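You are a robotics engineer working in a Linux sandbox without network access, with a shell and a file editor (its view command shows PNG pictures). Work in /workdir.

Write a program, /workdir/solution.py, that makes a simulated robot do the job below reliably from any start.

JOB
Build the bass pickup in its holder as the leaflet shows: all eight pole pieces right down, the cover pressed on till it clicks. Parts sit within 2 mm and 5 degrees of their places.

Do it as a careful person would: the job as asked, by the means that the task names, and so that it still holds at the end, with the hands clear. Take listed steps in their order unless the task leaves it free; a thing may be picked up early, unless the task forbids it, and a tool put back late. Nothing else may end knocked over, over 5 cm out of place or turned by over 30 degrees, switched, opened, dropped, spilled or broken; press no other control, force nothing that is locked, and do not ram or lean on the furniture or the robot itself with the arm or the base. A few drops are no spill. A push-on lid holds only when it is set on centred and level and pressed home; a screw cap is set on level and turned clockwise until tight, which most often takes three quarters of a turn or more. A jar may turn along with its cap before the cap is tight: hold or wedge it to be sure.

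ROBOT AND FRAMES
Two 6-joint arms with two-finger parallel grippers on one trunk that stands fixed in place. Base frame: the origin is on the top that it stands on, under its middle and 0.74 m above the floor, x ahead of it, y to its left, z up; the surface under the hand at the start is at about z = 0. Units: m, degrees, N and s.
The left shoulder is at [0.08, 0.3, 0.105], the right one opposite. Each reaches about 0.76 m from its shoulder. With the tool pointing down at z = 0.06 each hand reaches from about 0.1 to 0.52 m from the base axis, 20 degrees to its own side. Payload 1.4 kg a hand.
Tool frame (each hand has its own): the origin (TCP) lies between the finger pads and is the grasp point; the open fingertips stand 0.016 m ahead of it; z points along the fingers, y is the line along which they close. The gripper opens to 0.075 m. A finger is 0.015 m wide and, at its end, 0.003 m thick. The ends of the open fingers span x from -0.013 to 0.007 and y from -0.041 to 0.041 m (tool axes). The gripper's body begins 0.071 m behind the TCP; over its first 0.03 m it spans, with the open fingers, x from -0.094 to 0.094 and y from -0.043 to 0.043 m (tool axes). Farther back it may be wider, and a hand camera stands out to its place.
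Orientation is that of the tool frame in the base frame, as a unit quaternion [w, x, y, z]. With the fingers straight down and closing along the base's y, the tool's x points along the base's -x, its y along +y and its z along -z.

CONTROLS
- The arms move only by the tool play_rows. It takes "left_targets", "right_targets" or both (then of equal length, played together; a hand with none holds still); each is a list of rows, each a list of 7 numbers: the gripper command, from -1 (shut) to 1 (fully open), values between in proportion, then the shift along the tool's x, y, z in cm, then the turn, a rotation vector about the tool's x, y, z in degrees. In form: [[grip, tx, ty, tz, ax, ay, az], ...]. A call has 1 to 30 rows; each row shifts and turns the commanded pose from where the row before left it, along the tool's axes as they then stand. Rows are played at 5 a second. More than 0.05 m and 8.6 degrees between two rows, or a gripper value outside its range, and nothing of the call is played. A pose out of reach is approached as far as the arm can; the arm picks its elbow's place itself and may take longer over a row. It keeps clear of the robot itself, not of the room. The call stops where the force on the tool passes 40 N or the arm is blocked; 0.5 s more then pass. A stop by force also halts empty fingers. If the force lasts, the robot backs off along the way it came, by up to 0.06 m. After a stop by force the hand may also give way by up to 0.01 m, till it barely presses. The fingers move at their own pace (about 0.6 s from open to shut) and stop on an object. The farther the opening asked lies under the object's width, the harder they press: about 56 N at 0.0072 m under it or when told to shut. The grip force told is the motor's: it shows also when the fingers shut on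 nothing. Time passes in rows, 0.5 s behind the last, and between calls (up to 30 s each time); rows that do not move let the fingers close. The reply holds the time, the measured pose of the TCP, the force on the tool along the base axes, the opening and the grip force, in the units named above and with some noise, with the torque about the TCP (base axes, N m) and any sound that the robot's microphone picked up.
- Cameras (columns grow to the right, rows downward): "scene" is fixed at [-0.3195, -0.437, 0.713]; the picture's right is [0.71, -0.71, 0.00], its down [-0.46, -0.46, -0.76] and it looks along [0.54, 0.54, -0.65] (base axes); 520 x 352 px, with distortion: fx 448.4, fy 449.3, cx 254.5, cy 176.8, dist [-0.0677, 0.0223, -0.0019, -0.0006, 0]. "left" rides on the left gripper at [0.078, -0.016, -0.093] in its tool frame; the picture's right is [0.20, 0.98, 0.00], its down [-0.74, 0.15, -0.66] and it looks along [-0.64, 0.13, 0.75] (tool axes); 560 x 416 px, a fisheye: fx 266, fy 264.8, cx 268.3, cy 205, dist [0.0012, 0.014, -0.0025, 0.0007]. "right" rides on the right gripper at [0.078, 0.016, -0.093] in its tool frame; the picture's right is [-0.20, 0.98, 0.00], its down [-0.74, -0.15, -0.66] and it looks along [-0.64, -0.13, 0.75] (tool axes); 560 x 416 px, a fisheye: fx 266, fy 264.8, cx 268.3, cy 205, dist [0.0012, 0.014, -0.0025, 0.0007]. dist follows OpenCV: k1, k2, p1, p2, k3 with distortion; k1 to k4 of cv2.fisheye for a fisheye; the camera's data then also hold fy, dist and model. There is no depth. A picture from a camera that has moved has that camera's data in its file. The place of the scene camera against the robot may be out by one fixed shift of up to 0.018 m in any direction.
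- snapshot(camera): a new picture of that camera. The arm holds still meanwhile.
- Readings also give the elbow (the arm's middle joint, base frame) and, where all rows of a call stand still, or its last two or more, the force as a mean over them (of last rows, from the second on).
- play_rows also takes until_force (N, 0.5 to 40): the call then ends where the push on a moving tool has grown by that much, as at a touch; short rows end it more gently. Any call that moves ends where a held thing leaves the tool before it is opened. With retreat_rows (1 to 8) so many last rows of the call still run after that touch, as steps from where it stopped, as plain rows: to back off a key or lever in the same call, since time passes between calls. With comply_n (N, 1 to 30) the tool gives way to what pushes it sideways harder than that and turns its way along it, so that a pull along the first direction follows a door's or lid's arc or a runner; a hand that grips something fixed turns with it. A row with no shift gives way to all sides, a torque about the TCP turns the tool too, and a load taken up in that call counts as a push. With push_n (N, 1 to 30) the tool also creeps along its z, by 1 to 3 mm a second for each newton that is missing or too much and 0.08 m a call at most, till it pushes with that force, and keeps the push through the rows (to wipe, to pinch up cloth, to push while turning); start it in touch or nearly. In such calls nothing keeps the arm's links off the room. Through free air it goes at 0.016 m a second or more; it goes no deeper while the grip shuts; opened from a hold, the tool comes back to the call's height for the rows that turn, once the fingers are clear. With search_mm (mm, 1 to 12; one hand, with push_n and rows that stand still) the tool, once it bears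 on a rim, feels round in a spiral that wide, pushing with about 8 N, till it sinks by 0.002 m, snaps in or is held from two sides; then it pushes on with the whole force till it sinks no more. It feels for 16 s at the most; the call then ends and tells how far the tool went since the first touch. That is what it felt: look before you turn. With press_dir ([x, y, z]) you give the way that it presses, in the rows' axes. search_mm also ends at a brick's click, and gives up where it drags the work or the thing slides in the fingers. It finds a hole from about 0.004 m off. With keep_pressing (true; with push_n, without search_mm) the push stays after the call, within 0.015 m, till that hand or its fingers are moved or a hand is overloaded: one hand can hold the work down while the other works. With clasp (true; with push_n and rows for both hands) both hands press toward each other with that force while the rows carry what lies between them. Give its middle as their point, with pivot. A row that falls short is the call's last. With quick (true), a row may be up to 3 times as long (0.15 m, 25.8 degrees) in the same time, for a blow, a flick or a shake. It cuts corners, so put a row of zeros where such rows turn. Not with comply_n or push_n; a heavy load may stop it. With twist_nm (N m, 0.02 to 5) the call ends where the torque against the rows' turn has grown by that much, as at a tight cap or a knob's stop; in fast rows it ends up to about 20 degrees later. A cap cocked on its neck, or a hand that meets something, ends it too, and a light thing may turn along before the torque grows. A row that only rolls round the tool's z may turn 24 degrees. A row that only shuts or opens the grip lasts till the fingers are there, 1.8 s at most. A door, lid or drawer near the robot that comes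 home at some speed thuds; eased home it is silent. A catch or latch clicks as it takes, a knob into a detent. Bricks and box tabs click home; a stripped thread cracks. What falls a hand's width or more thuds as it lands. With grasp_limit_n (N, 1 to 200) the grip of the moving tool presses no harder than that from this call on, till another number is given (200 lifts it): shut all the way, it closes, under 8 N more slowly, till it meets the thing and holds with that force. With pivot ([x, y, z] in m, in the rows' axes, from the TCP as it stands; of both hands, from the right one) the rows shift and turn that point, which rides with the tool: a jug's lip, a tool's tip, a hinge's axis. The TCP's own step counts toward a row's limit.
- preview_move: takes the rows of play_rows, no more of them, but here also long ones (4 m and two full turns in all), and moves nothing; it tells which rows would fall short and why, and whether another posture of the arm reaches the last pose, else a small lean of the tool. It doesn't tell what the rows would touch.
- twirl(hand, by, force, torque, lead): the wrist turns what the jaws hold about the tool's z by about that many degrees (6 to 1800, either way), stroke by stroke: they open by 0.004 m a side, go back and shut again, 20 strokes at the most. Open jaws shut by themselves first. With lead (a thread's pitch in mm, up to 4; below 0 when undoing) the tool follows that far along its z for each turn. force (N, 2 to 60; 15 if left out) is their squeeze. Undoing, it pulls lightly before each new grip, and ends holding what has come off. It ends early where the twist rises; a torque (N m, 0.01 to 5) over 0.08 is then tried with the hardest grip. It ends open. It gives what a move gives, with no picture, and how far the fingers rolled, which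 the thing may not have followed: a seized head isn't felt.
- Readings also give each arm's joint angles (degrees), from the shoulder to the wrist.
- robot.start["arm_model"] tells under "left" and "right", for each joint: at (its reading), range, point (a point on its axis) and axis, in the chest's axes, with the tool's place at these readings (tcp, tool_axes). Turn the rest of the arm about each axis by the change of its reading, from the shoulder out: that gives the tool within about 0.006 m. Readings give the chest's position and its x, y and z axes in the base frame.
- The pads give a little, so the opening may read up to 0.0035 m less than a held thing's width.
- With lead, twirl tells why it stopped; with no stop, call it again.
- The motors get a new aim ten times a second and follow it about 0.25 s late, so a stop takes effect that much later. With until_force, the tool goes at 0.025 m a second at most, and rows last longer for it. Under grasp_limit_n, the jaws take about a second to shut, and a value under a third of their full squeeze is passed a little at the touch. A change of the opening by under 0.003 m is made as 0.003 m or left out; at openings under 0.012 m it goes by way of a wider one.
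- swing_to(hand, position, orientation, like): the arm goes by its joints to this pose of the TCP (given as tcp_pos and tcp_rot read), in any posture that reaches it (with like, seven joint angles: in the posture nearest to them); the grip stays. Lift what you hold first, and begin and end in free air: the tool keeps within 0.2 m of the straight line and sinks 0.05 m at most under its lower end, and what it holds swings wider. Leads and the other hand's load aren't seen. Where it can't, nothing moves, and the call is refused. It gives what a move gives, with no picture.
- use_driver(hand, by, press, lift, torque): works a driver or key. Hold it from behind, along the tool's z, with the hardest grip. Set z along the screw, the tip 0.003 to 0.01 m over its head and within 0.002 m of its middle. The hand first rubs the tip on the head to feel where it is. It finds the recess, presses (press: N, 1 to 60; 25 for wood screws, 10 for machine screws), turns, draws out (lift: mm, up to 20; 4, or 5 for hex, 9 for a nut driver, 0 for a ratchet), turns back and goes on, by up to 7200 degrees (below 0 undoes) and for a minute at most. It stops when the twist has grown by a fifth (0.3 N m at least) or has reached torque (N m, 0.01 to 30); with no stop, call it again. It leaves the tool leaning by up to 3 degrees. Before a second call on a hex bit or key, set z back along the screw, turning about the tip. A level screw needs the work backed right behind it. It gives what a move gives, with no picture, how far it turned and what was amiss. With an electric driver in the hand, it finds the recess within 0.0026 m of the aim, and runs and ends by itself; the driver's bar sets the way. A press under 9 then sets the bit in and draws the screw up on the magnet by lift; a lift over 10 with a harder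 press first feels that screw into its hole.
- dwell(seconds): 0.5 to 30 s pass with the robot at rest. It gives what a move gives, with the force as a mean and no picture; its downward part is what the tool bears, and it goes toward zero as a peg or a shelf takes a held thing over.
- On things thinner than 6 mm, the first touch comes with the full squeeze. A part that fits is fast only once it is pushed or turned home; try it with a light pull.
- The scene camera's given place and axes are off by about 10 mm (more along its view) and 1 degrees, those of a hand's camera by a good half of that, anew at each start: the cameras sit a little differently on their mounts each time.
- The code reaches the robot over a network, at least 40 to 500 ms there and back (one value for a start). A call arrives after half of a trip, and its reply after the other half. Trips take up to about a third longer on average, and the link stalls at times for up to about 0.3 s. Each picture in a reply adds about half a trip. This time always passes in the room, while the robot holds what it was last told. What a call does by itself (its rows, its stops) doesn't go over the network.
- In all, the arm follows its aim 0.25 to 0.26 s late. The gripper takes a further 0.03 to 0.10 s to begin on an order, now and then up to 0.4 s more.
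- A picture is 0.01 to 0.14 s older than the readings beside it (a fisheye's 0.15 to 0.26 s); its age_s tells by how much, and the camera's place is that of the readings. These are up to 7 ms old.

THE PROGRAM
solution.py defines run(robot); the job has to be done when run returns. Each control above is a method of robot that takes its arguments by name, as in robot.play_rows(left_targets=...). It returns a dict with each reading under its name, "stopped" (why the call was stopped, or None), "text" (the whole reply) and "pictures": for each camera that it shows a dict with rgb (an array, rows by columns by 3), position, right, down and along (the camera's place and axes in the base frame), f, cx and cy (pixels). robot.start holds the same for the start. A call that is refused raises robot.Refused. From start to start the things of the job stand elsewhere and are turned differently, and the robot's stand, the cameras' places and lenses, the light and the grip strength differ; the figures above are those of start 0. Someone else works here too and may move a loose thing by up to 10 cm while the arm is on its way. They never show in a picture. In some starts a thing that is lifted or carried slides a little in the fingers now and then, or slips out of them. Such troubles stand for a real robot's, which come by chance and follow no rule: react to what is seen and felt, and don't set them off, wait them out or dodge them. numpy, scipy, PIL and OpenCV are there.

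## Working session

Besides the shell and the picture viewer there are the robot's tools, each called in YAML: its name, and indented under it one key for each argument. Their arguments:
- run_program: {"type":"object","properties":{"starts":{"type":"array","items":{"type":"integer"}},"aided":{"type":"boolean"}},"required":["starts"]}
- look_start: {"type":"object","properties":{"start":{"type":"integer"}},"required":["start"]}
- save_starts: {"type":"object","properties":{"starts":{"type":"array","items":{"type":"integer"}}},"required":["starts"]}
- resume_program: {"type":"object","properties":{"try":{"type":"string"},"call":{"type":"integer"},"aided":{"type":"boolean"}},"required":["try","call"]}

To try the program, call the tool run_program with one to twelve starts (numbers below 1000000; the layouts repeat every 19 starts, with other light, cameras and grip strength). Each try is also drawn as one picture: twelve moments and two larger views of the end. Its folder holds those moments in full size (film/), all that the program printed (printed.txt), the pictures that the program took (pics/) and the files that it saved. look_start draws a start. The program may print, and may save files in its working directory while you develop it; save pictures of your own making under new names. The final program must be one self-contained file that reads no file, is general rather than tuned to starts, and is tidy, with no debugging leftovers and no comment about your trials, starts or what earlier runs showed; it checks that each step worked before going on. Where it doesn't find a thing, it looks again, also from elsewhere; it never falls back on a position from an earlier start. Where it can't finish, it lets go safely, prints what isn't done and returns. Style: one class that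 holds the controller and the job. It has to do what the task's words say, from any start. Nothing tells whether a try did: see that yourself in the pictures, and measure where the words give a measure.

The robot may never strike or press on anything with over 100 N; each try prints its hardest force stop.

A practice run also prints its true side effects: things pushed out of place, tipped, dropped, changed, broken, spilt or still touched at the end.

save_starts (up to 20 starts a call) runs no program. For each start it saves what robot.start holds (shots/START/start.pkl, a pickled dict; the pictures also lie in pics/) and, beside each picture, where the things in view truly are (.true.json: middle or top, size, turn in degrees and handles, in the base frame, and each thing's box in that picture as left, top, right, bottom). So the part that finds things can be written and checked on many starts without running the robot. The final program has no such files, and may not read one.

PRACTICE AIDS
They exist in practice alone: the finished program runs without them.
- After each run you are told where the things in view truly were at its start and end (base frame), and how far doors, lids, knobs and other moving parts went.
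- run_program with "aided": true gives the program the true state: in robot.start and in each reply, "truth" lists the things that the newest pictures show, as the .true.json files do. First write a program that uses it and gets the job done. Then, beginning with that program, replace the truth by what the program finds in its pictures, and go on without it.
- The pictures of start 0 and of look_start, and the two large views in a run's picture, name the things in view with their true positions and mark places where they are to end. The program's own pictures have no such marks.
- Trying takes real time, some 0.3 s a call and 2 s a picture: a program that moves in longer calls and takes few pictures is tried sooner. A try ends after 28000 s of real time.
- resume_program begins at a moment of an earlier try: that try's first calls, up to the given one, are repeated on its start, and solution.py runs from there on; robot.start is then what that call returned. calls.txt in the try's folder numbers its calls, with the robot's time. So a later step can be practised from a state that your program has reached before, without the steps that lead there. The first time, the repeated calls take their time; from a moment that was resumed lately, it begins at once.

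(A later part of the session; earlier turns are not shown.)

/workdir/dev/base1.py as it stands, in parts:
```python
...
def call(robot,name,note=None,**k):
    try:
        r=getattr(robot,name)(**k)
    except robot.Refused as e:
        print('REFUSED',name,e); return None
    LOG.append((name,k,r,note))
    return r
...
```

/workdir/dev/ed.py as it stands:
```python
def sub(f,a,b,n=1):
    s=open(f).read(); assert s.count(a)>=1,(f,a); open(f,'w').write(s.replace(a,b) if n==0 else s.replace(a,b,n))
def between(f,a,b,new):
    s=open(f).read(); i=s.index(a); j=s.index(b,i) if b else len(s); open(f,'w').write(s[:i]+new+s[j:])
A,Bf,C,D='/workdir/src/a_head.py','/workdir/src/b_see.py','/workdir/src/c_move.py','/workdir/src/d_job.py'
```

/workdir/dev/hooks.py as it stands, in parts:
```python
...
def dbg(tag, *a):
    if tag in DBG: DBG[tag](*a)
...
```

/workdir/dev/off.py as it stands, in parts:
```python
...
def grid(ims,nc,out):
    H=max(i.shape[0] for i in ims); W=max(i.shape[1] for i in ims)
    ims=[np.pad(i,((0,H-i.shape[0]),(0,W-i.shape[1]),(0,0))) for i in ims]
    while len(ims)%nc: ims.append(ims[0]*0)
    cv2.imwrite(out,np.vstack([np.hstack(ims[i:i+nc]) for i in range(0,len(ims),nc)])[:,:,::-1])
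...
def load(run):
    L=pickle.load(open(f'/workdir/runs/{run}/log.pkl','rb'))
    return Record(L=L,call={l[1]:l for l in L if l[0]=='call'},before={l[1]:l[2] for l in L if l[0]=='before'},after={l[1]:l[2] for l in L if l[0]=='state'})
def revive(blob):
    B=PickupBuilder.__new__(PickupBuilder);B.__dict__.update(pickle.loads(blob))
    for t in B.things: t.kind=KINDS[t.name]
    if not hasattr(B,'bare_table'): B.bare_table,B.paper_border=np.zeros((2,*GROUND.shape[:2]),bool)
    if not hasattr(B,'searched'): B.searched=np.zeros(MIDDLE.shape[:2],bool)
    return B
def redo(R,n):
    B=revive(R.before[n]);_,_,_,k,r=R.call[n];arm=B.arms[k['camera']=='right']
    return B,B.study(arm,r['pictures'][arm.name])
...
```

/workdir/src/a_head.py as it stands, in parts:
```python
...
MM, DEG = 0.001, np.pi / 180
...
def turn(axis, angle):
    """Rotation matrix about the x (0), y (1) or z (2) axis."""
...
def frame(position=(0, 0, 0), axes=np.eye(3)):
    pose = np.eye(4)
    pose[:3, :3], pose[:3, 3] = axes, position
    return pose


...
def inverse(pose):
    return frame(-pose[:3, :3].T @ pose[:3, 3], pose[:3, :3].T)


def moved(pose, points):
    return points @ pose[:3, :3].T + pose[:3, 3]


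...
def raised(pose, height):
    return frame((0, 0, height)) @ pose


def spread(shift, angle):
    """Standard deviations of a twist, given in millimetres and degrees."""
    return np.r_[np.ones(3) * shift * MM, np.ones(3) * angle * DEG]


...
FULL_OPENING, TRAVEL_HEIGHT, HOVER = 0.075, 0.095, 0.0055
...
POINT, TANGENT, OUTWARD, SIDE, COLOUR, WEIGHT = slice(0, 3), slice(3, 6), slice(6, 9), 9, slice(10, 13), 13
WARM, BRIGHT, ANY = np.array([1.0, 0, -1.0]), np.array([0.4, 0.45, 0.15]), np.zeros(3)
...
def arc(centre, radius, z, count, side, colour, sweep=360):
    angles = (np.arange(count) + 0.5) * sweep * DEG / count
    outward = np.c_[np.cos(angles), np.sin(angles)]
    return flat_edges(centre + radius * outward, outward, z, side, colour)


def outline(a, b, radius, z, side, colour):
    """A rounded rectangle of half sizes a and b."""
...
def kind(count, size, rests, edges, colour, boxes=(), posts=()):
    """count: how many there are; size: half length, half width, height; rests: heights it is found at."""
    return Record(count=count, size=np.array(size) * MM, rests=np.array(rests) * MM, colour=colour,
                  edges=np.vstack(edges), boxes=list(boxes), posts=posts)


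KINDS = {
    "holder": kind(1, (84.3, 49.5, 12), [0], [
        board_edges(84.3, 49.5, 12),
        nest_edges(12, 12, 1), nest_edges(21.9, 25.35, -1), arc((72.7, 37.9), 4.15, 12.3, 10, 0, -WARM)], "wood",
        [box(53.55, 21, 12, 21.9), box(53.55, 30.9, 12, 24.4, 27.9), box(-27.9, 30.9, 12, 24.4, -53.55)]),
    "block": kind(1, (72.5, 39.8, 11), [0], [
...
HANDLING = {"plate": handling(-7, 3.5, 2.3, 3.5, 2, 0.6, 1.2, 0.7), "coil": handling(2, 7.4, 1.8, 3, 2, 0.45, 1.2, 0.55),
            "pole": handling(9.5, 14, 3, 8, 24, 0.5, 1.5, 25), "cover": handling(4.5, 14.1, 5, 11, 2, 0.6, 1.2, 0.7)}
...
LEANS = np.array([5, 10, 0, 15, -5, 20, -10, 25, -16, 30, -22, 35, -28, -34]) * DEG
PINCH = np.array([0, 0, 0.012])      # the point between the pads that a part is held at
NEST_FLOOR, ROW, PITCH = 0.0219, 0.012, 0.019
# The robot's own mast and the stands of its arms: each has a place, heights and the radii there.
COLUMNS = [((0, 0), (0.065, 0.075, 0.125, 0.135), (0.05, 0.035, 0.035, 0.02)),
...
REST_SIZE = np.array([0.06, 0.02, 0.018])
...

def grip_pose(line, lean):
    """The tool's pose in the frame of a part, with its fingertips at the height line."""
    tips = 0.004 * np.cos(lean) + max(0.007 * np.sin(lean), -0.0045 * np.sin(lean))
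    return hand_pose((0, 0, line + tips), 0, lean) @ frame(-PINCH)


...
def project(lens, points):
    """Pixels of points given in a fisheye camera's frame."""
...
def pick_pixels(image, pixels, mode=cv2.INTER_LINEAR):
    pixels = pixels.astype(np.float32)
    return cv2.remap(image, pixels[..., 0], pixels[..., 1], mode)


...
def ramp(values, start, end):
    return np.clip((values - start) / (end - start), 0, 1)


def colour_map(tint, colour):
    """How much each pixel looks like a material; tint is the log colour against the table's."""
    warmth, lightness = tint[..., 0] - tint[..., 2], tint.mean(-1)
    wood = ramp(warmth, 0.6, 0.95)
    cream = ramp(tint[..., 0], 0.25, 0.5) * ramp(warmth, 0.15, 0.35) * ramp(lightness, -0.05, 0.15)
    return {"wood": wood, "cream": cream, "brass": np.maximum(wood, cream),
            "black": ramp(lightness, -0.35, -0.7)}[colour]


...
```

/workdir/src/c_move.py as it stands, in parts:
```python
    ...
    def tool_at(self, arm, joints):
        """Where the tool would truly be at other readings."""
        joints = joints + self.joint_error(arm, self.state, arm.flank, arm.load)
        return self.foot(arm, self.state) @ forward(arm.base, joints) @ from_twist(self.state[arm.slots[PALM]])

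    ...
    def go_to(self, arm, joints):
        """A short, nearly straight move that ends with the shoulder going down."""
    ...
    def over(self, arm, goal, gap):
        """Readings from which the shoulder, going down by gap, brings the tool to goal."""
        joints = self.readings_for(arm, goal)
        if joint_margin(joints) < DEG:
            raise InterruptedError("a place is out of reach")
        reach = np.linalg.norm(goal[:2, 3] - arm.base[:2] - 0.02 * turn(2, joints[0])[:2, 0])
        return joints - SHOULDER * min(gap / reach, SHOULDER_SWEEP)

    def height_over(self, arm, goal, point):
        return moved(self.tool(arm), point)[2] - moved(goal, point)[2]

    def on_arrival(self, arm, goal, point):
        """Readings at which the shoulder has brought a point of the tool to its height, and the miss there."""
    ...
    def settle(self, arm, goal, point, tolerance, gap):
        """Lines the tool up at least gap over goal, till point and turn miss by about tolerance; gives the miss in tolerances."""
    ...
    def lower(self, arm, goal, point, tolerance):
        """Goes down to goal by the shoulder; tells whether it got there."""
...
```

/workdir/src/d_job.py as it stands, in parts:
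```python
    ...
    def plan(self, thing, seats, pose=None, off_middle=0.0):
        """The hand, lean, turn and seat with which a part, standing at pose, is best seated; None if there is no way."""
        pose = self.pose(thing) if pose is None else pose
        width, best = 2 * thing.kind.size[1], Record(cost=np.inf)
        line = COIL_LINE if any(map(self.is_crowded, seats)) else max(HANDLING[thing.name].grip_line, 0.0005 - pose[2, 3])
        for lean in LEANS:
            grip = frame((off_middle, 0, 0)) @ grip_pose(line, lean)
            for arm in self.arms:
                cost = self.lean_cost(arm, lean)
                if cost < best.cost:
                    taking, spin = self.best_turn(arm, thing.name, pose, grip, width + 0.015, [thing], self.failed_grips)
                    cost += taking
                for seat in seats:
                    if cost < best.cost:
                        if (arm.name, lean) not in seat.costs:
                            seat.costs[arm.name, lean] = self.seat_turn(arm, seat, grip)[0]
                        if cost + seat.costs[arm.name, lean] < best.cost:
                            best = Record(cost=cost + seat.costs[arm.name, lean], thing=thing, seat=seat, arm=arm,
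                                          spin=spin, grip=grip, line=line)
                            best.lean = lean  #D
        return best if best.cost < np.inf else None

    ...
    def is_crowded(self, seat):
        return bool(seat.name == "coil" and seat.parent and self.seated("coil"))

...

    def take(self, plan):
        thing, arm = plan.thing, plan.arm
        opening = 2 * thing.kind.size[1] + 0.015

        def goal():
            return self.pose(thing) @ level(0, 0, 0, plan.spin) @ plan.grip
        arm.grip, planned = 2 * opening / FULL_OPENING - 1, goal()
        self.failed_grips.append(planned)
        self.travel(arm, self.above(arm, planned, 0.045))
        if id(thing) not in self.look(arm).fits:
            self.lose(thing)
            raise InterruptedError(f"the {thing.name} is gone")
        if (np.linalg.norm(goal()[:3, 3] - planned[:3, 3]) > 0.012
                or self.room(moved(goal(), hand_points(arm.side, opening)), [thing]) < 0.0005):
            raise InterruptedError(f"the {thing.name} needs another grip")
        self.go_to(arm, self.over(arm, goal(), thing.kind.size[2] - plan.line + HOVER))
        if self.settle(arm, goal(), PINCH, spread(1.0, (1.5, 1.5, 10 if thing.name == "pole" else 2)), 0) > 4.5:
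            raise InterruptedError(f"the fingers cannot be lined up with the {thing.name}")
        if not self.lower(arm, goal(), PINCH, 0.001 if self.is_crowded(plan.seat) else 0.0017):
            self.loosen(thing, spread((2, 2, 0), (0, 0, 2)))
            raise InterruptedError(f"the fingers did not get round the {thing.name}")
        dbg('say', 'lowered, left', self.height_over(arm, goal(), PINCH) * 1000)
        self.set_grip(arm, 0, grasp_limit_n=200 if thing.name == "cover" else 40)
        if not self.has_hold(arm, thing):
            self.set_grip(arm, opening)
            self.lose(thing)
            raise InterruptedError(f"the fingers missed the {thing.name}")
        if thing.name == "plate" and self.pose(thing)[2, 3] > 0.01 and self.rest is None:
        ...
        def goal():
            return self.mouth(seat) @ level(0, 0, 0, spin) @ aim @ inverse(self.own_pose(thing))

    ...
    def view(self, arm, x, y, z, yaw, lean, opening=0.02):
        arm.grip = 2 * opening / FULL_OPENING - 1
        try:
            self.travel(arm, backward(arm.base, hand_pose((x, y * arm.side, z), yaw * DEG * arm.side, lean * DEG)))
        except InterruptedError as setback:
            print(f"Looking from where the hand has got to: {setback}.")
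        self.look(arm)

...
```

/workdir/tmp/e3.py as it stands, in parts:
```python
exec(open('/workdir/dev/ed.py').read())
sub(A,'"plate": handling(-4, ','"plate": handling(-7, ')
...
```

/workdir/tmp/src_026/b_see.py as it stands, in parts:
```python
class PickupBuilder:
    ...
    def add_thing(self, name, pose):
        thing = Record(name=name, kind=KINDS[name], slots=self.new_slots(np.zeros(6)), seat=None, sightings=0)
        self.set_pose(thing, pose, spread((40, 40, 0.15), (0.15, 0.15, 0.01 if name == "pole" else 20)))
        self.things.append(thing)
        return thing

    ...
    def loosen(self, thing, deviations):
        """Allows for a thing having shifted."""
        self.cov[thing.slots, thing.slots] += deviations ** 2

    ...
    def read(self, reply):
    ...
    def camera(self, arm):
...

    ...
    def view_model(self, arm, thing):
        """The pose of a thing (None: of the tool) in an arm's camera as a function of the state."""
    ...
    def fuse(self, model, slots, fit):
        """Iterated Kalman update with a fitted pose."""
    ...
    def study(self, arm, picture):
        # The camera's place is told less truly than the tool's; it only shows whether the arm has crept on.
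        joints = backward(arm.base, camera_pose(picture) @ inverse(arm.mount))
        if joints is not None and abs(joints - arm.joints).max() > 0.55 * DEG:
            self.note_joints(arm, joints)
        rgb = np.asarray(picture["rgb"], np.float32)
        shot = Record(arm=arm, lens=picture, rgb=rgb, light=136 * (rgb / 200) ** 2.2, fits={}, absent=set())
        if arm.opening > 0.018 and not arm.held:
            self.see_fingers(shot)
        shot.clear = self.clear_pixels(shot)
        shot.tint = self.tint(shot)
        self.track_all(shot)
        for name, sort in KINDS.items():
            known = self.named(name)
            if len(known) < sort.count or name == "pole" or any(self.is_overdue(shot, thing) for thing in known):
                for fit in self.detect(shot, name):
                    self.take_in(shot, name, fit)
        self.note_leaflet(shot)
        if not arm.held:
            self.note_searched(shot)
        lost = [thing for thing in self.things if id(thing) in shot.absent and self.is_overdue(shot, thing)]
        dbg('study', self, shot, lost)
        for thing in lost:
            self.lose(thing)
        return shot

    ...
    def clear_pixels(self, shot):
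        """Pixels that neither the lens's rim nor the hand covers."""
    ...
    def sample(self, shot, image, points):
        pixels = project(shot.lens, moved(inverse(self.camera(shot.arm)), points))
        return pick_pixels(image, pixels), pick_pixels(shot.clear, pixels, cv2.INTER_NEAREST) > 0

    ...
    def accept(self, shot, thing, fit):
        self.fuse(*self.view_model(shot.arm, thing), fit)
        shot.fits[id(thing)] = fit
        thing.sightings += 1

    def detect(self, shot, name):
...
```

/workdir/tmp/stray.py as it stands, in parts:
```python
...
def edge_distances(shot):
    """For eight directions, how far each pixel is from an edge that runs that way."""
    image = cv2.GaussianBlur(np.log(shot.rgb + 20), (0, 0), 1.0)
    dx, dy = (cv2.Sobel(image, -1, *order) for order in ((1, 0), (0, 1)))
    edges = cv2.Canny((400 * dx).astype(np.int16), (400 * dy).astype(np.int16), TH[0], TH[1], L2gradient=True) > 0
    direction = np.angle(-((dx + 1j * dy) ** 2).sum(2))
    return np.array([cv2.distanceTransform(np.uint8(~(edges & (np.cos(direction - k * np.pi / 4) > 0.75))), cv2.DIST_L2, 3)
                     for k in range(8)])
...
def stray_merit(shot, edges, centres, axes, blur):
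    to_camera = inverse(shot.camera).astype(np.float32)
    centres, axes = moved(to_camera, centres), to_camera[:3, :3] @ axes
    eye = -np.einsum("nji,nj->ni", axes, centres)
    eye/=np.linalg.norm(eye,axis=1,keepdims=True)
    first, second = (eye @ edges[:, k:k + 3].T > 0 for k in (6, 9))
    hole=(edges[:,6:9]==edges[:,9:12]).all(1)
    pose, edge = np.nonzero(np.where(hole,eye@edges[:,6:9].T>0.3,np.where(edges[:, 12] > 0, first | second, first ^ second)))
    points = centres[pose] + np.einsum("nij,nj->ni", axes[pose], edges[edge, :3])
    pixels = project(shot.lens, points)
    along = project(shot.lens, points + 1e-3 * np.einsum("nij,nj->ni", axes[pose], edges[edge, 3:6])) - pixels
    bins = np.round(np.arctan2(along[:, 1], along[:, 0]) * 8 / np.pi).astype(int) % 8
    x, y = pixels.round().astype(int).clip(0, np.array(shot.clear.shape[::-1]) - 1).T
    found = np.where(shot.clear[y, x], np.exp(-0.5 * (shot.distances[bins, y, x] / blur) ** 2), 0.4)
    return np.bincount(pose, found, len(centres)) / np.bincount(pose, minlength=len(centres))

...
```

```bash
cd /workdir && cp -r src tmp/src_029 && cat > tmp/e.py <<'E'
exec(open('/workdir/dev/ed.py').read())
sub(A,'''def grip_pose(line, lean):''','''def opening_for(name):
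    """How wide the fingers go round a part."""
    return min(FULL_OPENING, 2.3 * KINDS[name].size[1] + 0.0135)


def grip_pose(line, lean):''')
sub(D,'''        width, best = 2 * thing.kind.size[1], Record(cost=np.inf)
''','''        best = Record(cost=np.inf)
''')
sub(D,"grip, width + 0.015, [thing]","grip, opening_for(thing.name), [thing]")
sub(D,'''        thing, arm = plan.thing, plan.arm
        opening = 2 * thing.kind.size[1] + 0.015
''','''        thing, arm, opening = plan.thing, plan.arm, opening_for(plan.thing.name)
''')
between(D,"        self.go_to(arm, self.over(arm, goal(), thing.kind.size[2] - plan.line + HOVER))","            self.loosen(thing, spread((2, 2, 0), (0, 0, 2)))",
'''        if not self.reach_round(arm, goal(), thing.name, thing.kind.size[2] - plan.line, 0.001 if self.is_crowded(plan.seat) else 0.0017):
''')
sub(D,'''    def take(self, plan):''','''    def reach_round(self, arm, goal, name, depth, tolerance):
        """Brings the open fingers down to goal, where they reach by depth past a part's top; tells whether they got there."""
        entering = moved(inverse(goal) @ self.tool_at(arm, self.over(arm, goal, depth + 0.002)), FINGERTIP)
        # Near the stand the shoulder alone would come down too aslant and land a finger on the part.
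        stop = depth if opening_for(name) / 2 - KINDS[name].size[1] - abs(entering[1]) < 0.0042 else 0
        self.go_to(arm, self.over(arm, raised(goal, stop), depth - stop + HOVER))
        if self.settle(arm, raised(goal, stop), PINCH, spread(1.0, (1.5, 1.5, 10 if name == "pole" else 2)), 0) > 4.5:
            raise InterruptedError(f"the fingers cannot be lined up with the {name}")
        if stop:
            self.go_to(arm, self.over(arm, goal, 0))
            dbg('say', 'straight down', self.on_arrival(arm, goal, PINCH)[1] / spread(1, 1), self.height_over(arm, goal, PINCH) * 1000)
        return abs(self.height_over(arm, goal, PINCH)) < tolerance or self.lower(arm, goal, PINCH, tolerance)

    def take(self, plan):''')
sub(A,'''PINCH = np.array([0, 0, 0.012])      # the point between the pads that a part is held at
''','''PINCH = np.array([0, 0, 0.012])      # the point between the pads that a part is held at
FINGERTIP = np.array([0, 0, 0.016])
''')
E
python3 tmp/e.py && grep -n "reach_round" -A3 src/d_job.py | tail -8; cat tmp/pl3.py | head -30; (python3 tmp/pl3.py 0 > tmp/o0.txt 2>&1 & python3 tmp/pl3.py 1 > tmp/o1.txt 2>&1; wait); cut -c1-200 tmp/o0.txt tmp/o1.txt
```

```text
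119-        """Brings the open fingers down to goal, where they reach by depth past a part's top; tells whether they got there."""
120-        entering = moved(inverse(goal) @ self.tool_at(arm, self.over(arm, goal, depth + 0.002)), FINGERTIP)
121-        # Near the stand the shoulder alone would come down too aslant and land a finger on the part.
--
145:        if not self.reach_round(arm, goal(), thing.name, thing.kind.size[2] - plan.line, 0.001 if self.is_crowded(plan.seat) else 0.0017):
146-            self.loosen(thing, spread((2, 2, 0), (0, 0, 2)))
147-            raise InterruptedError(f"the fingers did not get round the {thing.name}")
148-        dbg('say', 'lowered, left', self.height_over(arm, goal(), PINCH) * 1000)
exec(open('dev/off.py').read())
D={**pickle.load(open("tmp/surveyed0.pkl","rb")),**pickle.load(open("tmp/surveyed1.pkl","rb"))}
for st in range(int(sys.argv[1]),19,2):
    B=PickupBuilder.__new__(PickupBuilder);B.__dict__.update(D[st]);B.rest=None;H=B.named('holder')[0];txt='';t0=time.time()
    B.failed_grips=[];B.searched=np.ones(MIDDLE.shape[:2],bool)
    for t in B.things: t.kind=KINDS[t.name]
    def fill(seats):
        global txt
        while seats:
            p=B.choose(seats)
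            if not p:
                L=[t for t in B.named(seats[0].name) if not t.seat];r=B.relay(seats)
                txt+=' X(%s %s relay %s)'%(seats[0].name,[B.pose(t)[:2,3] for t in L],r and (r.seat.offset[:2,3],r.arm.name,r.lean/DEG,r.grip[0,3],r.cost));return
            e1=B.readings_for(p.arm,B.pose(p.thing)@level(0,0,0,p.spin)@p.grip)[2]/DEG;e2=B.readings_for(p.arm,B.seat_pose(p.seat)@level(0,0,0,B.seat_turn(p.arm,p.seat,p.grip)[1])@p.grip)[2]/DEG;txt+=" %s%d/%.0f"%(p.arm.name[0],round(p.lean/DEG),p.cost)+("(%.0f,%.0f)"%(e1,e2) if min(e1,e2)<-28 else "");t=p.thing
            if t.name=='plate': B.rest=level(*B.pose(t)[:2,3],0,yaw_of(B.pose(t)))
            B.set_pose(t,B.seat_pose(p.seat),spread(1,1));t.seat=p.seat;seats=[s for s in seats if s is not p.seat]
            for a in B.arms: a.parked=a is not p.arm
        txt+=' |'
    B.fill=fill;B.park=lambda a:0;B.build();print(st,'%.3f'%B.pose(H)[1,3],txt,'%.0fs'%(time.time()-t0),flush=True)
0 0.074  l5/2 | l0/1 l5/2 | l5/1 l5/1 l10/2 l10/2 | r5/2 r10/3 r10/4 r15/4 | r5/2 | 11s
2 0.025  l5/2 | l10/1 l10/2 | l5/1 r5/1 r10/2 r10/2 | r5/2 r10/2 r5/4 r10/4 | r5/2 | 8s
4 0.125  l5/1 | l5/1 l10/2 | l5/1 l5/1 l10/2 r20/5 | l10/3 l15/4 l15/4 l20/5 | l15/4(-30,24) | 13s
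6 0.024  l5/1 | l5/1 l5/2 | r5/1 r5/1 r10/2 r10/2 | r10/2 r5/3 r5/3 r10/4 | r5/2 | 8s
8 0.076  l5/1 | l5/1 l5/2 | l5/1 l5/1 l10/2 r10/2 | r10/2 l10/4 r10/4 r15/4 | r10/3 | 9s
10 -0.026  l5/2 | r5/1 l15/3 | r5/1 r5/1 r10/2 r10/2 | r5/2 r5/3 r5/3 r5/4 | r5/2 | 7s
12 0.075  l5/1 | l5/1 l5/2 | l5/1 l5/1 r10/2 r15/4 | r10/3 l10/4 r10/4 r15/5 | r10/3 | 11s
14 0.125  l5/2 | l5/1 l5/2 | r30/9 l5/1 l5/2 l10/3 | l10/3 l10/3 l20/5 r15/4(58,-30) | r20/4 | 11s
16 0.024  l5/1 | l5/1 l5/2 | l5/1 r5/1 r10/2 r10/2 | r10/2 r5/3 r5/3 r5/5 | r5/2 | 9s
18 -0.075  r5/1 | r10/2 l20/5 | r-16/6 r5/1 r10/2 r5/2 | r5/2 r5/3 r5/3 r5/3 | r10/2 | 7s
1 0.075  l5/1 | l5/1 l5/2 | l-10/5 l5/1 r10/2 r15/3 | r10/2 l10/3 l10/4 r10/4 | r10/2 | 14s
3 0.225  l0/2 | l5/2 l5/2 | l5/1 l5/1 l5/1 l5/2 | l10/2 l5/3 l5/3 l10/5 | l0/5(-32,29) | 11s
5 0.124  l5/1 | l5/2 X(coil [array([0.15, 0.27])] relay (array([0.2 , 0.12]), 'left', np.float64(-28.0), np.float64(0.03348365875343069), np.float64(9.261028120508648))) l5/1 l5/1 l15/3 l10/3 | r20/5(
7 0.024  l5/2 | l5/1 l5/2 | l5/1 r5/2 r10/2 r10/2 | r5/1 r10/2 r5/3 r10/4 | r5/2 | 9s
9 0.025  l5/1 | l5/1 l10/3 | r-16/8 r5/1 r10/2 r10/2 | r5/3 r10/3 r5/4 r10/4 | r10/3 | 8s
11 0.074  l5/1 | l5/1 l5/2 | l5/1 l5/1 l10/2 r10/2 | r10/2 r10/3 l10/4 r15/5 | r10/2 | 8s
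13 0.025  l5/1 | l0/2 l10/2 | l5/1 r5/2 r10/2 r10/2 | r10/2 r10/3 r5/4 r10/4 | r5/3 | 8s
15 0.025  l5/2 | l5/2 r10/2 | r5/1 r5/2 r10/2 r10/3 | r5/3 r5/3 r5/4 X(pole [] relay None) r5/2 | 7s
17 0.123  l5/1 | l5/1 l10/2 | l5/1 l5/1 l5/2 l10/2 | l10/2 l10/3 l20/4 r15/4(5,-29) | l20/4 | 7s
```

```bash
cd /workdir && python3 tmp/d1.py 028 | cut -c1-170; cat tmp/d1.py | head -30
```

```text
028_start0 30 plate [33, 35, 37] lost at [261.  72.  47.] ('-> [266.  64.  31.] tilt 0 yaw -73.0', '-')
028_start1 91 pole [94, 96, 98] lost at [298. 105.  44.] ('-> [316.  98.  44.] tilt 90 yaw 69.0', '-')
028_start1 107 pole [110, 112, 114] lost at [280.  95.  69.] ('-> [250.  87.   5.] tilt 90 yaw -90.0', '-')
028_start1 123 pole [126, 128, 130] lost at [ 314. -190.   84.] ('-> [ 374. -225.    5.] tilt 90 yaw -77.0', '-')
028_start1 140 pole [143, 145, 147] lost at [299.  48.  68.] ('-> [302.  50.  46.] tilt 26 yaw 66.0', '-')
028_start1 160 pole [163, 165, 167] lost at [300.  49.  47.] ('-> [302.  52.  44.] tilt 56 yaw 58.0', '-')
028_start1 176 pole [179, 181, 183] lost at [299.  15.  73.] ('-> [277. -63.  15.] tilt 0 yaw -79.0', 'FOUND')
028_start1 192 pole [195, 197, 199] lost at [300.  45.  66.] ('-> [318.  27.  30.] tilt 87 yaw -103.0', '-')
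028_start1 207 pole [210, 212, 214] lost at [300.  48.  60.] ('-> [302.  54.  44.] tilt 90 yaw -23.0', '-')
028_start10 56 coil [64, 66, 68] lost at [300.   0.   0.] ('-> [198.   2.   7.] tilt 0 yaw 90.0', 'FOUND')
028_start11 48 coil [51, 53, 55] lost at [310.  95.  78.] ('-> [318. 194.   7.] tilt 0 yaw 13.0', 'FOUND')
028_start11 63 coil [66, 68, 70] lost at [298.  75.  56.] ('-> [207.  95.  12.] tilt 33 yaw -107.0', '-')
028_start11 84 coil [92, 94, 96] lost at [230.  50.  -0.] ('-> [220.  31.   7.] tilt 0 yaw -112.0', 'FOUND')
028_start11 110 coil [118, 120, 122] lost at [195.  35.   0.] ('-> [213.  32.   7.] tilt 0 yaw -98.0', 'FOUND')
028_start11 138 coil [146, 148, 150] lost at [204.  34.   0.] ('-> [199.  40.   7.] tilt 0 yaw -91.0', 'FOUND')
028_start11 180 coil [188, 190, 192] lost at [167. 101.  -0.] None
028_start13 46 coil [49, 51, 53] lost at [299.  25.  65.] ('-> [238.  29.   7.] tilt 0 yaw -103.0', 'FOUND')
028_start13 73 coil [76, 78, 80] lost at [301.  27.  63.] ('-> [305.  26.  37.] tilt 32 yaw -90.0', '-')
028_start13 93 coil [101, 103, 105] lost at [301.  27.  63.] ('-> [307.  25.  36.] tilt 27 yaw -90.0', '-')
028_start13 120 coil [128, 130, 132] lost at [301.  27.  63.] ('-> [313.  25.  32.] tilt 0 yaw -90.0', '-')
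028_start13 142 coil [145, 147, 149] lost at [300.  26.  56.] ('-> [259.  15.  21.] tilt 25 yaw 52.0', '-')
028_start2 30 plate [33, 35, 37] lost at [313.  23.  40.] ('-> [314.  32.  30.] tilt 3 yaw -93.0', '-')
028_start6 50 coil [53, 55, 57] lost at [300.  24.  37.] ('-> [299.  25.  32.] tilt 0 yaw -90.0', '-')
028_start6 67 coil [70, 72, 74] lost at [232.  27.  81.] ('-> [214.  28.   7.] tilt 0 yaw 50.0', 'FOUND')
028_start6 82 coil [85, 87, 89] lost at [299.  25.  56.] ('-> [296.  27.  46.] tilt 0 yaw 89.0', '-')
028_start7 56 coil [64, 66, 68] lost at [196.  28.   0.] ('-> [200.  -1.   7.] tilt 0 yaw 89.0', 'FOUND')
028_start7 84 coil [87, 89, 91] lost at [300.  24.  53.] ('-> [300.  26.  32.] tilt 0 yaw 90.0', '-')
028_start7 100 coil [103, 106, 108] lost at [399. 247.  77.] ('-> [420. 249.   7.] tilt 0 yaw 75.0', 'FOUND')
028_start7 118 coil [121, 123, 125] lost at [299.  26.  54.] ('-> [300.  26.  46.] tilt 0 yaw -90.0', '-')
028_start8 67 coil [70, 72, 74] lost at [289. 181.  80.] ('-> [304. 197.   7.] tilt 0 yaw 147.0', 'FOUND')
028_start8 82 coil [85, 87, 89] lost at [299.  75.  57.] ('-> [213.  53.  11.] tilt 90 yaw 21.0', '-')
028_start8 109 coil [112, 114, 116] lost at [300.  76.  55.] ('-> [303.  75.  36.] tilt 7 yaw -94.0', '-')
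028_start9 55 coil [58, 60, 62] lost at [293.  25.  38.] ('-> [301.  25.  32.] tilt 0 yaw -90.0', '-')
028_start9 72 coil [75, 77, 79] lost at [298.  25.  53.] ('-> [298.  24.  46.] tilt 0 yaw 90.0', '-')
{'name': 'pickup coil', 'centre': [0.298, 0.024, 0.046], 'size': [0.09, 0.022, 0.014], 'yaw': 90.0, 'tilt': 0, 'foot_top_z': [0.039, 0.053]}
exec(open('/workdir/dev/off.py').read())
import re
drops=[]
for run in sorted(glob.glob(f'runs/{sys.argv[1]}_start*')):
    R=load(run[5:]);txt=open(run+'/log.txt').read().split('\n')
    for i,l in enumerate(txt):
        if 'INJECTED' in l:
            n0=int(l.split()[0]);name=l.split()[-1];ns=[n for n in sorted(R.before) if n>n0][:3]
            if not ns: continue
            B=revive(R.before[ns[0]]);prev=[n for n in sorted(R.before) if n<n0][-1]
            old=[u for m in sorted(R.before) if m<=prev for u in R.call[m][4]['truth'] if name[-4:] in u['name'] and 'rest' not in u['name'] and 'block' not in u['name']]
            new=[u for m in ns for u in R.call[m][4]['truth'] if name[-4:] in u['name'] and 'rest' not in u['name'] and 'block' not in u['name'] and not any(np.linalg.norm(np.subtract(u['centre'],o['centre']))<0.0015 for o in old)]
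            new.sort(key=lambda u:np.linalg.norm(np.subtract(u['centre'],B.last_place)[:2]))
            B2=revive(R.after[ns[-1]]);u=new[0] if new else None
            found=u and any(np.linalg.norm(B2.pose(t)[:2,3]-u['centre'][:2])<0.006 for t in B2.named(name))
            print(run[5:],n0,name,ns,'lost at',(B.last_place*1000).round(),u and ('-> %s tilt %s yaw %s'%((np.array(u['centre'])*1000).round(),u['tilt'],u.get('turn',u.get('turned',u.get('yaw')))),'FOUND' if found else '-'))
            drops.append((run[5:],name,ns,u))
print(u)
pickle.dump(drops,open(f'tmp/drops{sys.argv[1]}.pkl','wb'))
```

```bash
cd /workdir && cat >> src/a_head.py <<'E'


# ---------------------------------------------------------------- fallen parts
# A part that has fallen may lie anyhow, so many guessed poses of its middle are rated by how
# near its edges would come to edges in several pictures, and the best guesses are bred on.

def tumbled_edges(name):
    """Samples about a part's middle: point, tangent, the two faces that meet there, and whether they meet in a crease."""
    a, b, height = KINDS[name].size / MM
    up, table = np.array([0, 0, 1.0]), []
    rim = arc((0, 0), a, 0, 3, 0, ANY, 90) if name == "pole" else outline(a, b, 9.15 if name == "coil" else 5, 0, 0, ANY)[::2]
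    holes = [edge for x in (9.5, 28.5) * (name == "coil") for edge in arc((x, 0), 4.92, 0, 2, 0, ANY, 180)]
    for face in (up, -up):
        table += [(*edge[POINT] + face * height * MM / 2, *edge[TANGENT], *edge[OUTWARD], *face, 1) for edge in rim]
        table += [(*edge[POINT] + face * height * MM / 2, *edge[TANGENT], *face, *face, 1) for edge in holes]
    if name == "pole":
        table += [(*edge[POINT] + up * z * MM, *up, *turn(2, 15 * DEG) @ edge[OUTWARD], *turn(2, -15 * DEG) @ edge[OUTWARD], 0)
                  for edge in rim for z in np.linspace(-8.5, 8.5, 6)]
    return np.array(table, np.float32)


def edge_distances(rgb):
    """For eight directions, how far each pixel is from an edge that runs that way."""
    image = cv2.GaussianBlur(np.log(rgb + 20), (0, 0), 1.0)
    dx, dy = (cv2.Sobel(image, -1, *order) for order in ((1, 0), (0, 1)))
    edges = cv2.Canny((400 * dx).astype(np.int16), (400 * dy).astype(np.int16), 40, 80, L2gradient=True) > 0
    direction = np.angle(-((dx + 1j * dy) ** 2).sum(2))
    return np.array([cv2.distanceTransform(np.uint8(~(edges & (np.cos(direction - k * np.pi / 4) > 0.75))), cv2.DIST_L2, 3)
                     for k in range(8)])


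def edges_met(shot, edges, middles, axes, blur):
    """For each guess, how many samples come within about blur pixels of an edge, and how many are in view."""
    to_camera = inverse(shot.camera)
    middles, axes = moved(to_camera, middles), to_camera[:3, :3] @ axes
    eye = -np.einsum("nji,nj->ni", axes, middles / np.linalg.norm(middles, axis=1, keepdims=True))
    first, second = (eye @ edges[:, k:k + 3].T > 0.1 * edges[:, 12] for k in (6, 9))
    guess, edge = np.nonzero(np.where(edges[:, 12] > 0, first | second, first ^ second))
    points = middles[guess] + np.einsum("nij,nj->ni", axes[guess], edges[edge, POINT])
    pixels = project(shot.lens, points)
    along = project(shot.lens, points + MM * np.einsum("nij,nj->ni", axes[guess], edges[edge, TANGENT])) - pixels
    direction = np.round(np.arctan2(along[:, 1], along[:, 0]) * 8 / np.pi).astype(int) % 8
    x, y = pixels.round().astype(int).clip(0, np.array(shot.clear.shape[::-1]) - 1).T
    met = np.exp(-0.5 * (shot.distances[direction, y, x] / blur) ** 2)
    return np.array([np.bincount(guess, shot.clear[y, x] * weights, len(middles)) for weights in (met, 1)])


def first_guesses(random, name, places, likeness, count=100000):
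    """Middles where the colour suits a part, and attitudes in which it may have come to rest."""
    middles = places[random.choice(len(places), count, p=likeness / likeness.sum())] + random.normal(0, 0.002, (count, 3))
    angles = random.normal(0, (0.35, 0.2, 10), (count, 3)) * (random.random((count, 3)) < (0.4, 0.4, 1))
    angles[:, 0] += np.pi / 2 * (random.random(count) < {"pole": 0.8, "coil": 0.3}.get(name, 0))
    return middles, Rotation.from_euler("xyz", angles).as_matrix()


def breed(random, name, rate, middles, axes):
    """The best pose that comes of some guesses, and its rating."""
    size = KINDS[name].size
    levers = np.r_[1, 1, 1, np.hypot(size[[1, 0, 0]], size[[2, 2, 1]] * (0.5, 0.5, 1)).clip(0.012)]
    ratings = np.concatenate([rate(middles[k:k + 5000], axes[k:k + 5000], 4) for k in range(0, len(middles), 5000)])
    for count, blur, step in ((1000, 4, 2), (600, 3, 2), (400, 3, 1.5), (250, 2.5, 1.5), (150, 2.5, 1),
                              (100, 2, 1), (60, 2, 0.7), (40, 1.5, 0.5), (20, 1.5, 0.3)):
        brood = max(8, 5000 // count)
        parents = np.argsort(-ratings)[:count].repeat(brood)
        twists = random.normal(0, step * MM / levers, (len(parents), 6)) * (random.random((len(parents), 6)) < 0.6)
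        twists[::brood] = 0
        middles, axes = middles[parents] + twists[:, :3], axes[parents] @ Rotation.from_rotvec(twists[:, 3:]).as_matrix()
        ratings = rate(middles, axes, blur)
        best = ratings.reshape(count, brood).argmax(1) + np.arange(count) * brood
        middles, axes, ratings = middles[best], axes[best], ratings[best]
    return frame(middles[ratings.argmax()], axes[ratings.argmax()]), ratings.max()
E
cat >> src/b_see.py <<'E'

    def relief(self, ground):
        """Height of what stands on some points of the table."""
        heights = np.zeros(ground.shape[:-1])
        for pose, bounds in self.solids():
            local = moved(inverse(pose), ground)[..., :2]
            inside = ((local > bounds[0, :2] + MM) & (local < bounds[1, :2] - MM)).all(-1)
            heights[inside] = heights[inside].clip(pose[2, 3] + bounds[1, 2])
        return heights

    def solids(self):
        """Poses and bounds of the boxes that fill the things on the table."""
        boxes = [] if self.rest is None else [(self.rest, np.array([REST_SIZE * (-1, -1, 0), REST_SIZE]))]
        for thing in self.things:
            size = thing.kind.size
            boxes += [(self.pose(thing), bounds) for bounds in [np.array([size * (-1, -1, 0), size]), *thing.kind.boxes]]
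        return boxes

    def find_fallen(self, shots, name, place):
        """The likeliest pose of the middle of a part that lies anyhow near a place, and its rating."""
        random, edges, cell = np.random.default_rng(0), tumbled_edges(name), 0.002
        ground = np.dstack([*np.mgrid[-80:80, -80:80] * cell, np.zeros((160, 160))]) + (*place[:2], 0)
        heights = self.relief(ground)
        corners = np.mgrid[-0.9:0.9:7j, -0.9:0.9:3j, -0.5:0.5:2j].reshape(3, -1).T * KINDS[name].size

        def resting_height(middles, axes):
            offsets = corners @ axes.transpose(0, 2, 1)
            cells = ((middles[:, None] + offsets - ground[0, 0]) / cell).round().astype(int).clip(0, len(heights) - 1)
            return (heights[cells[..., 0], cells[..., 1]] - offsets[..., 2]).max(1)

        def rate(middles, axes, blur):
            met, seen = sum(edges_met(shot, edges, middles, axes, blur) for shot in shots)
            hovering = abs(middles[:, 2] - resting_height(middles, axes) - 0.002)
            return (met + 0.1 * len(edges)) / (seen + 0.25 * len(edges)) - ramp(hovering, 0.006, 0.03)
        votes = np.zeros((2, *heights.shape))
        for shot in shots:
            shot.distances = edge_distances(shot.rgb)
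            for lift in (0.005, 0.015):
                tint, seen = self.sample(shot, shot.tint, ground + (heights + lift)[..., None] * (0, 0, 1))
                votes += seen * colour_map(tint, "brass" if name == "coil" else KINDS[name].colour), seen
        nearness = np.exp(-0.5 * (np.linalg.norm(ground[..., :2] - place[:2], axis=2) / 0.08) ** 2)
        likeness = (votes[0] / votes[1].clip(1) + 0.01) ** 2 * nearness
        middles, axes = first_guesses(random, name, ground.reshape(-1, 3), likeness.ravel())
        middles[:, 2] = resting_height(middles, axes) + abs(middles[:, 2])
        return breed(random, name, rate, middles, axes)
E
cat > tmp/e.py <<'E'
exec(open('/workdir/dev/ed.py').read())
sub(A,'''    return {"wood": wood, "cream": cream, "brass": np.maximum(wood, cream),
            "black": ramp(lightness, -0.35, -0.7)}[colour]''','''    steel = ramp(warmth, 0.08, 0.2) * ramp(warmth, 0.75, 0.55) * ramp(lightness, -0.7, -0.45)
    return {"wood": wood, "cream": cream, "brass": np.maximum(wood, cream), "steel": steel,
            "black": ramp(lightness, -0.35, -0.7)}[colour]''')
sub(Bf,'''        pixels = project(shot.lens, moved(inverse(self.camera(shot.arm)), points))
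        return pick_pixels(image''','''        pixels = project(shot.lens, moved(inverse(shot.camera), points))
        return pick_pixels(image''')
sub(Bf,'''        shot.clear = self.clear_pixels(shot)
''','''        shot.camera, shot.clear = self.camera(arm), self.clear_pixels(shot)
''')
sub(Bf,'''        self.fuse(*self.view_model(shot.arm, thing), fit)
        shot.fits[id(thing)] = fit
        thing.sightings += 1
''','''        self.fuse(*self.view_model(shot.arm, thing), fit)
        shot.fits[id(thing)], shot.camera = fit, self.camera(shot.arm)
''')
sub(Bf,", seat=None, sightings=0)",", seat=None, fallen=False)")
E
python3 tmp/e.py; grep -n "sightings" src/*.py dev/*.py | head -3; grep -n "self.camera(shot.arm)" src/b_see.py | wc -l
cat > tmp/d3.py <<'E'
exec(open('/workdir/dev/off.py').read())
drops=pickle.load(open('tmp/drops028.pkl','rb'));cache={};part=int(sys.argv[1]);mode=sys.argv[2]
if mode=='pos': drops=[d for d in drops if d[3] and not (d[1]=='coil' and d[3]['centre'][2]<0.008) and not (d[1]=='pole' and d[3]['tilt']<5)]
else: drops=[d for d in drops if not (d[0]=='028_start1' and d[2][0]>100)][::2]
for run,name,ns,u in drops[part::2]:
    R=cache.get(run) or load(run);cache={run:R};shots=[]
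    for n in ns:
        B,s=redo(R,n);shots.append(s)
    place=revive(R.before[ns[0]]).last_place
    if mode=='pos':
        t0=time.time();P,m=B.find_fallen(shots,name,place);tilt=np.degrees(np.arccos(abs(P[2,2])))
        al=[v for r in R.call.values() if r[1] in ns for v in r[4]['truth'] if v['name']==u['name']];v=min(al,key=lambda v:np.linalg.norm(P[:3,3]-v['centre']))
        print(run[4:],ns[0],name,'%.2f'%m,((P[:3,3]-v['centre'])*1000).round(1),'tilt %.0f/%d'%(tilt,v['tilt']),'' if v['centre']==u['centre'] else 'OTHER','%.0fs'%(time.time()-t0),flush=True)
    else:
        out=''
        for other in HANDLING:
            if other!=name:
                P,m=B.find_fallen(shots,other,place);out+=' %s %.2f %s t%.0f'%(other,m,(P[:3,3]*1000).round(),np.degrees(np.arccos(abs(P[2,2]))))
        print(run[4:],ns[0],out,flush=True)
E
(python3 tmp/d3.py 0 pos > tmp/o0.txt 2>&1 & python3 tmp/d3.py 1 pos > tmp/o1.txt 2>&1; wait); cat tmp/o0.txt tmp/o1.txt | sort -k3,3
```

```text
9
start11 66 coil 0.81 [-1.1 -1.9 -1.4] tilt 29/33  9s
start13 101 coil 0.82 [-1.2  1.2  1. ] tilt 26/27  11s
start13 128 coil 0.84 [ 0.2 -0.3 -0.5] tilt 4/0  12s
start13 145 coil 0.85 [ 0.3  0.1 -0.1] tilt 5/0 OTHER 12s
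start13 76 coil 0.78 [-0.4  0.5 -0.8] tilt 25/32  12s
start6 53 coil 0.83 [-0.1  0.5  0.4] tilt 2/0  11s
start6 85 coil 0.77 [ 0.9 -1.4 -3.6] tilt 8/0  10s
start7 121 coil 0.80 [ 1.1 -2.7 -3.5] tilt 8/0  12s
start7 87 coil 0.85 [ 0.1 -1.2 -1.2] tilt 5/0  11s
start8 112 coil 0.80 [ 0.3 -0.3 -1.2] tilt 4/7  10s
start8 85 coil 0.78 [-1.6 -2.5 -2.8] tilt 85/90  12s
start9 58 coil 0.83 [-0.2  0.4 -0.8] tilt 7/0  9s
start9 75 coil 0.73 [ 1.7 -2.6 -5.1] tilt 9/0  12s
start0 33 plate 0.86 [-0.9 -0.5 -3. ] tilt 0/0  14s
start2 33 plate 0.90 [-0.9 -0.8 -4.2] tilt 3/3  12s
start1 110 pole 0.68 [-1.1  0.9 -0.8] tilt 85/90 OTHER 6s
start1 126 pole 0.64 [-1.6  0.9 -1.5] tilt 84/90  7s
start1 143 pole 0.70 [-0.4  1.7 -2.6] tilt 79/90 OTHER 7s
start1 163 pole 0.71 [-0.5  0.6 -1.2] tilt 87/90 OTHER 7s
start1 195 pole 0.70 [-0.5  1.2 -1. ] tilt 79/90 OTHER 6s
start1 210 pole 0.71 [-0.6  1.5 -1.9] tilt 81/90 OTHER 8s
start1 94 pole 0.67 [-0.8  0.6 -1.3] tilt 84/90  7s
```

```bash
cd /workdir && (python3 tmp/d3.py 0 neg > tmp/o0.txt 2>&1 & python3 tmp/d3.py 1 neg > tmp/o1.txt 2>&1; wait); cat tmp/o0.txt tmp/o1.txt
```

```text
start0 33  coil 0.66 [413. 132.  14.] t52 pole 0.70 [355. -31.   8.] t89 cover 0.59 [264.  71.  35.] t9
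start11 66  plate 0.87 [311.  74.  23.] t1 pole 0.70 [369. -67.   9.] t87 cover 0.61 [296. 187.  33.] t13
start11 188  plate 0.85 [311.  74.  23.] t1 pole 0.70 [223. -53.   6.] t87 cover 0.58 [296.  80.  30.] t2
start13 128  plate 0.79 [311.  25.  25.] t1 pole 0.68 [ 320. -128.   16.] t77 cover 0.69 [297.  31.  30.] t2
start6 70  plate 0.84 [311.  25.  24.] t1 pole 0.74 [ 326. -102.    6.] t67 cover 0.68 [306.  32.  32.] t4
start7 103  plate 0.63 [489. 199.  31.] t51 pole 0.64 [525. 191.  13.] t44 cover 0.55 [523. 108.  16.] t12
start8 112  plate 0.85 [311.  75.  24.] t1 pole 0.68 [250.  64.  11.] t21 cover 0.63 [305.  82.  41.] t17
start10 64  plate 0.84 [311. -26.  24.] t1 pole 0.59 [324. 156.  19.] t76 cover 0.62 [452. -22.  27.] t17
start11 118  plate 0.85 [311.  76.  24.] t1 pole 0.64 [319. -77.  17.] t74 cover 0.57 [289.  80.  38.] t1
start13 76  plate 0.82 [311.  25.  25.] t1 pole 0.64 [372.  93.  26.] t48 cover 0.63 [311.  24.  35.] t1
start2 33  coil 0.66 [302. -39.  24.] t42 pole 0.74 [ 318. -129.   16.] t77 cover 0.60 [ 418. -143.   26.] t29
start7 64  plate 0.86 [311.  24.  23.] t2 pole 0.70 [117. -25.  14.] t10 cover 0.55 [289.  31.  37.] t7
start8 70  plate 0.85 [311.  75.  23.] t1 pole 0.57 [162.  47.   8.] t59 cover 0.63 [290.  86.  41.] t8
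start9 75  plate 0.83 [312.  25.  24.] t1 pole 0.68 [211. -86.   6.] t87 cover 0.70 [306.  28.  41.] t9
```

```bash
cd /workdir && cat > tmp/d4.py <<'E'
exec(open('/workdir/dev/off.py').read())
drops=pickle.load(open('tmp/drops028.pkl','rb'));cache={};part=int(sys.argv[1])
pos=[d for d in drops if d[1]=='pole' and d[3]['tilt']>5][:4];neg=[d for d in drops if d[1]!='pole'][::2][:12];ims=[]
for run,name,ns,u in (pos+neg)[part::2]:
    R=cache.get(run) or load(run);cache={run:R};shots=[]
    for n in ns:
        B,s=redo(R,n);shots.append(s)
    P,m=B.find_fallen(shots,'pole',revive(R.before[ns[0]]).last_place)
    row=[]
    for s in shots:
        c=project(s.lens,moved(inverse(s.camera),P[:3,3])).round().astype(int).clip(0,(559,415));h=30
        im=np.pad(s.rgb.astype(np.uint8),((h,h),(h,h),(0,0)))[c[1]:c[1]+2*h,c[0]:c[0]+2*h];im=cv2.resize(im,None,fx=2.3,fy=2.3,interpolation=cv2.INTER_CUBIC)
        for z in (-.0105,.0105):
            u_=(project(s.lens,moved(inverse(s.camera)@P,np.array([0,0,z])))-c+h+.5)*2.3;cv2.circle(im,tuple(int(a) for a in u_),1,(255,0,0),-1)
        row.append(im[::-1,::-1].copy())
    cv2.putText(row[0],'%s %.2f'%('POS' if name=='pole' else 'neg',m),(2,12),0,.45,(255,255,0),1);ims.append(np.hstack(row))
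pickle.dump(ims,open('tmp/ims%d.pkl'%part,'wb'))
E
(python3 tmp/d4.py 0 & python3 tmp/d4.py 1; wait); python3 -c "
exec(open('dev/off.py').read())
a,b=[pickle.load(open('tmp/ims%d.pkl'%k,'rb')) for k in (0,1)];grid([x for p in zip(a,b) for x in p],3,'tmp/a.png')"
```

```text
(no output)
```

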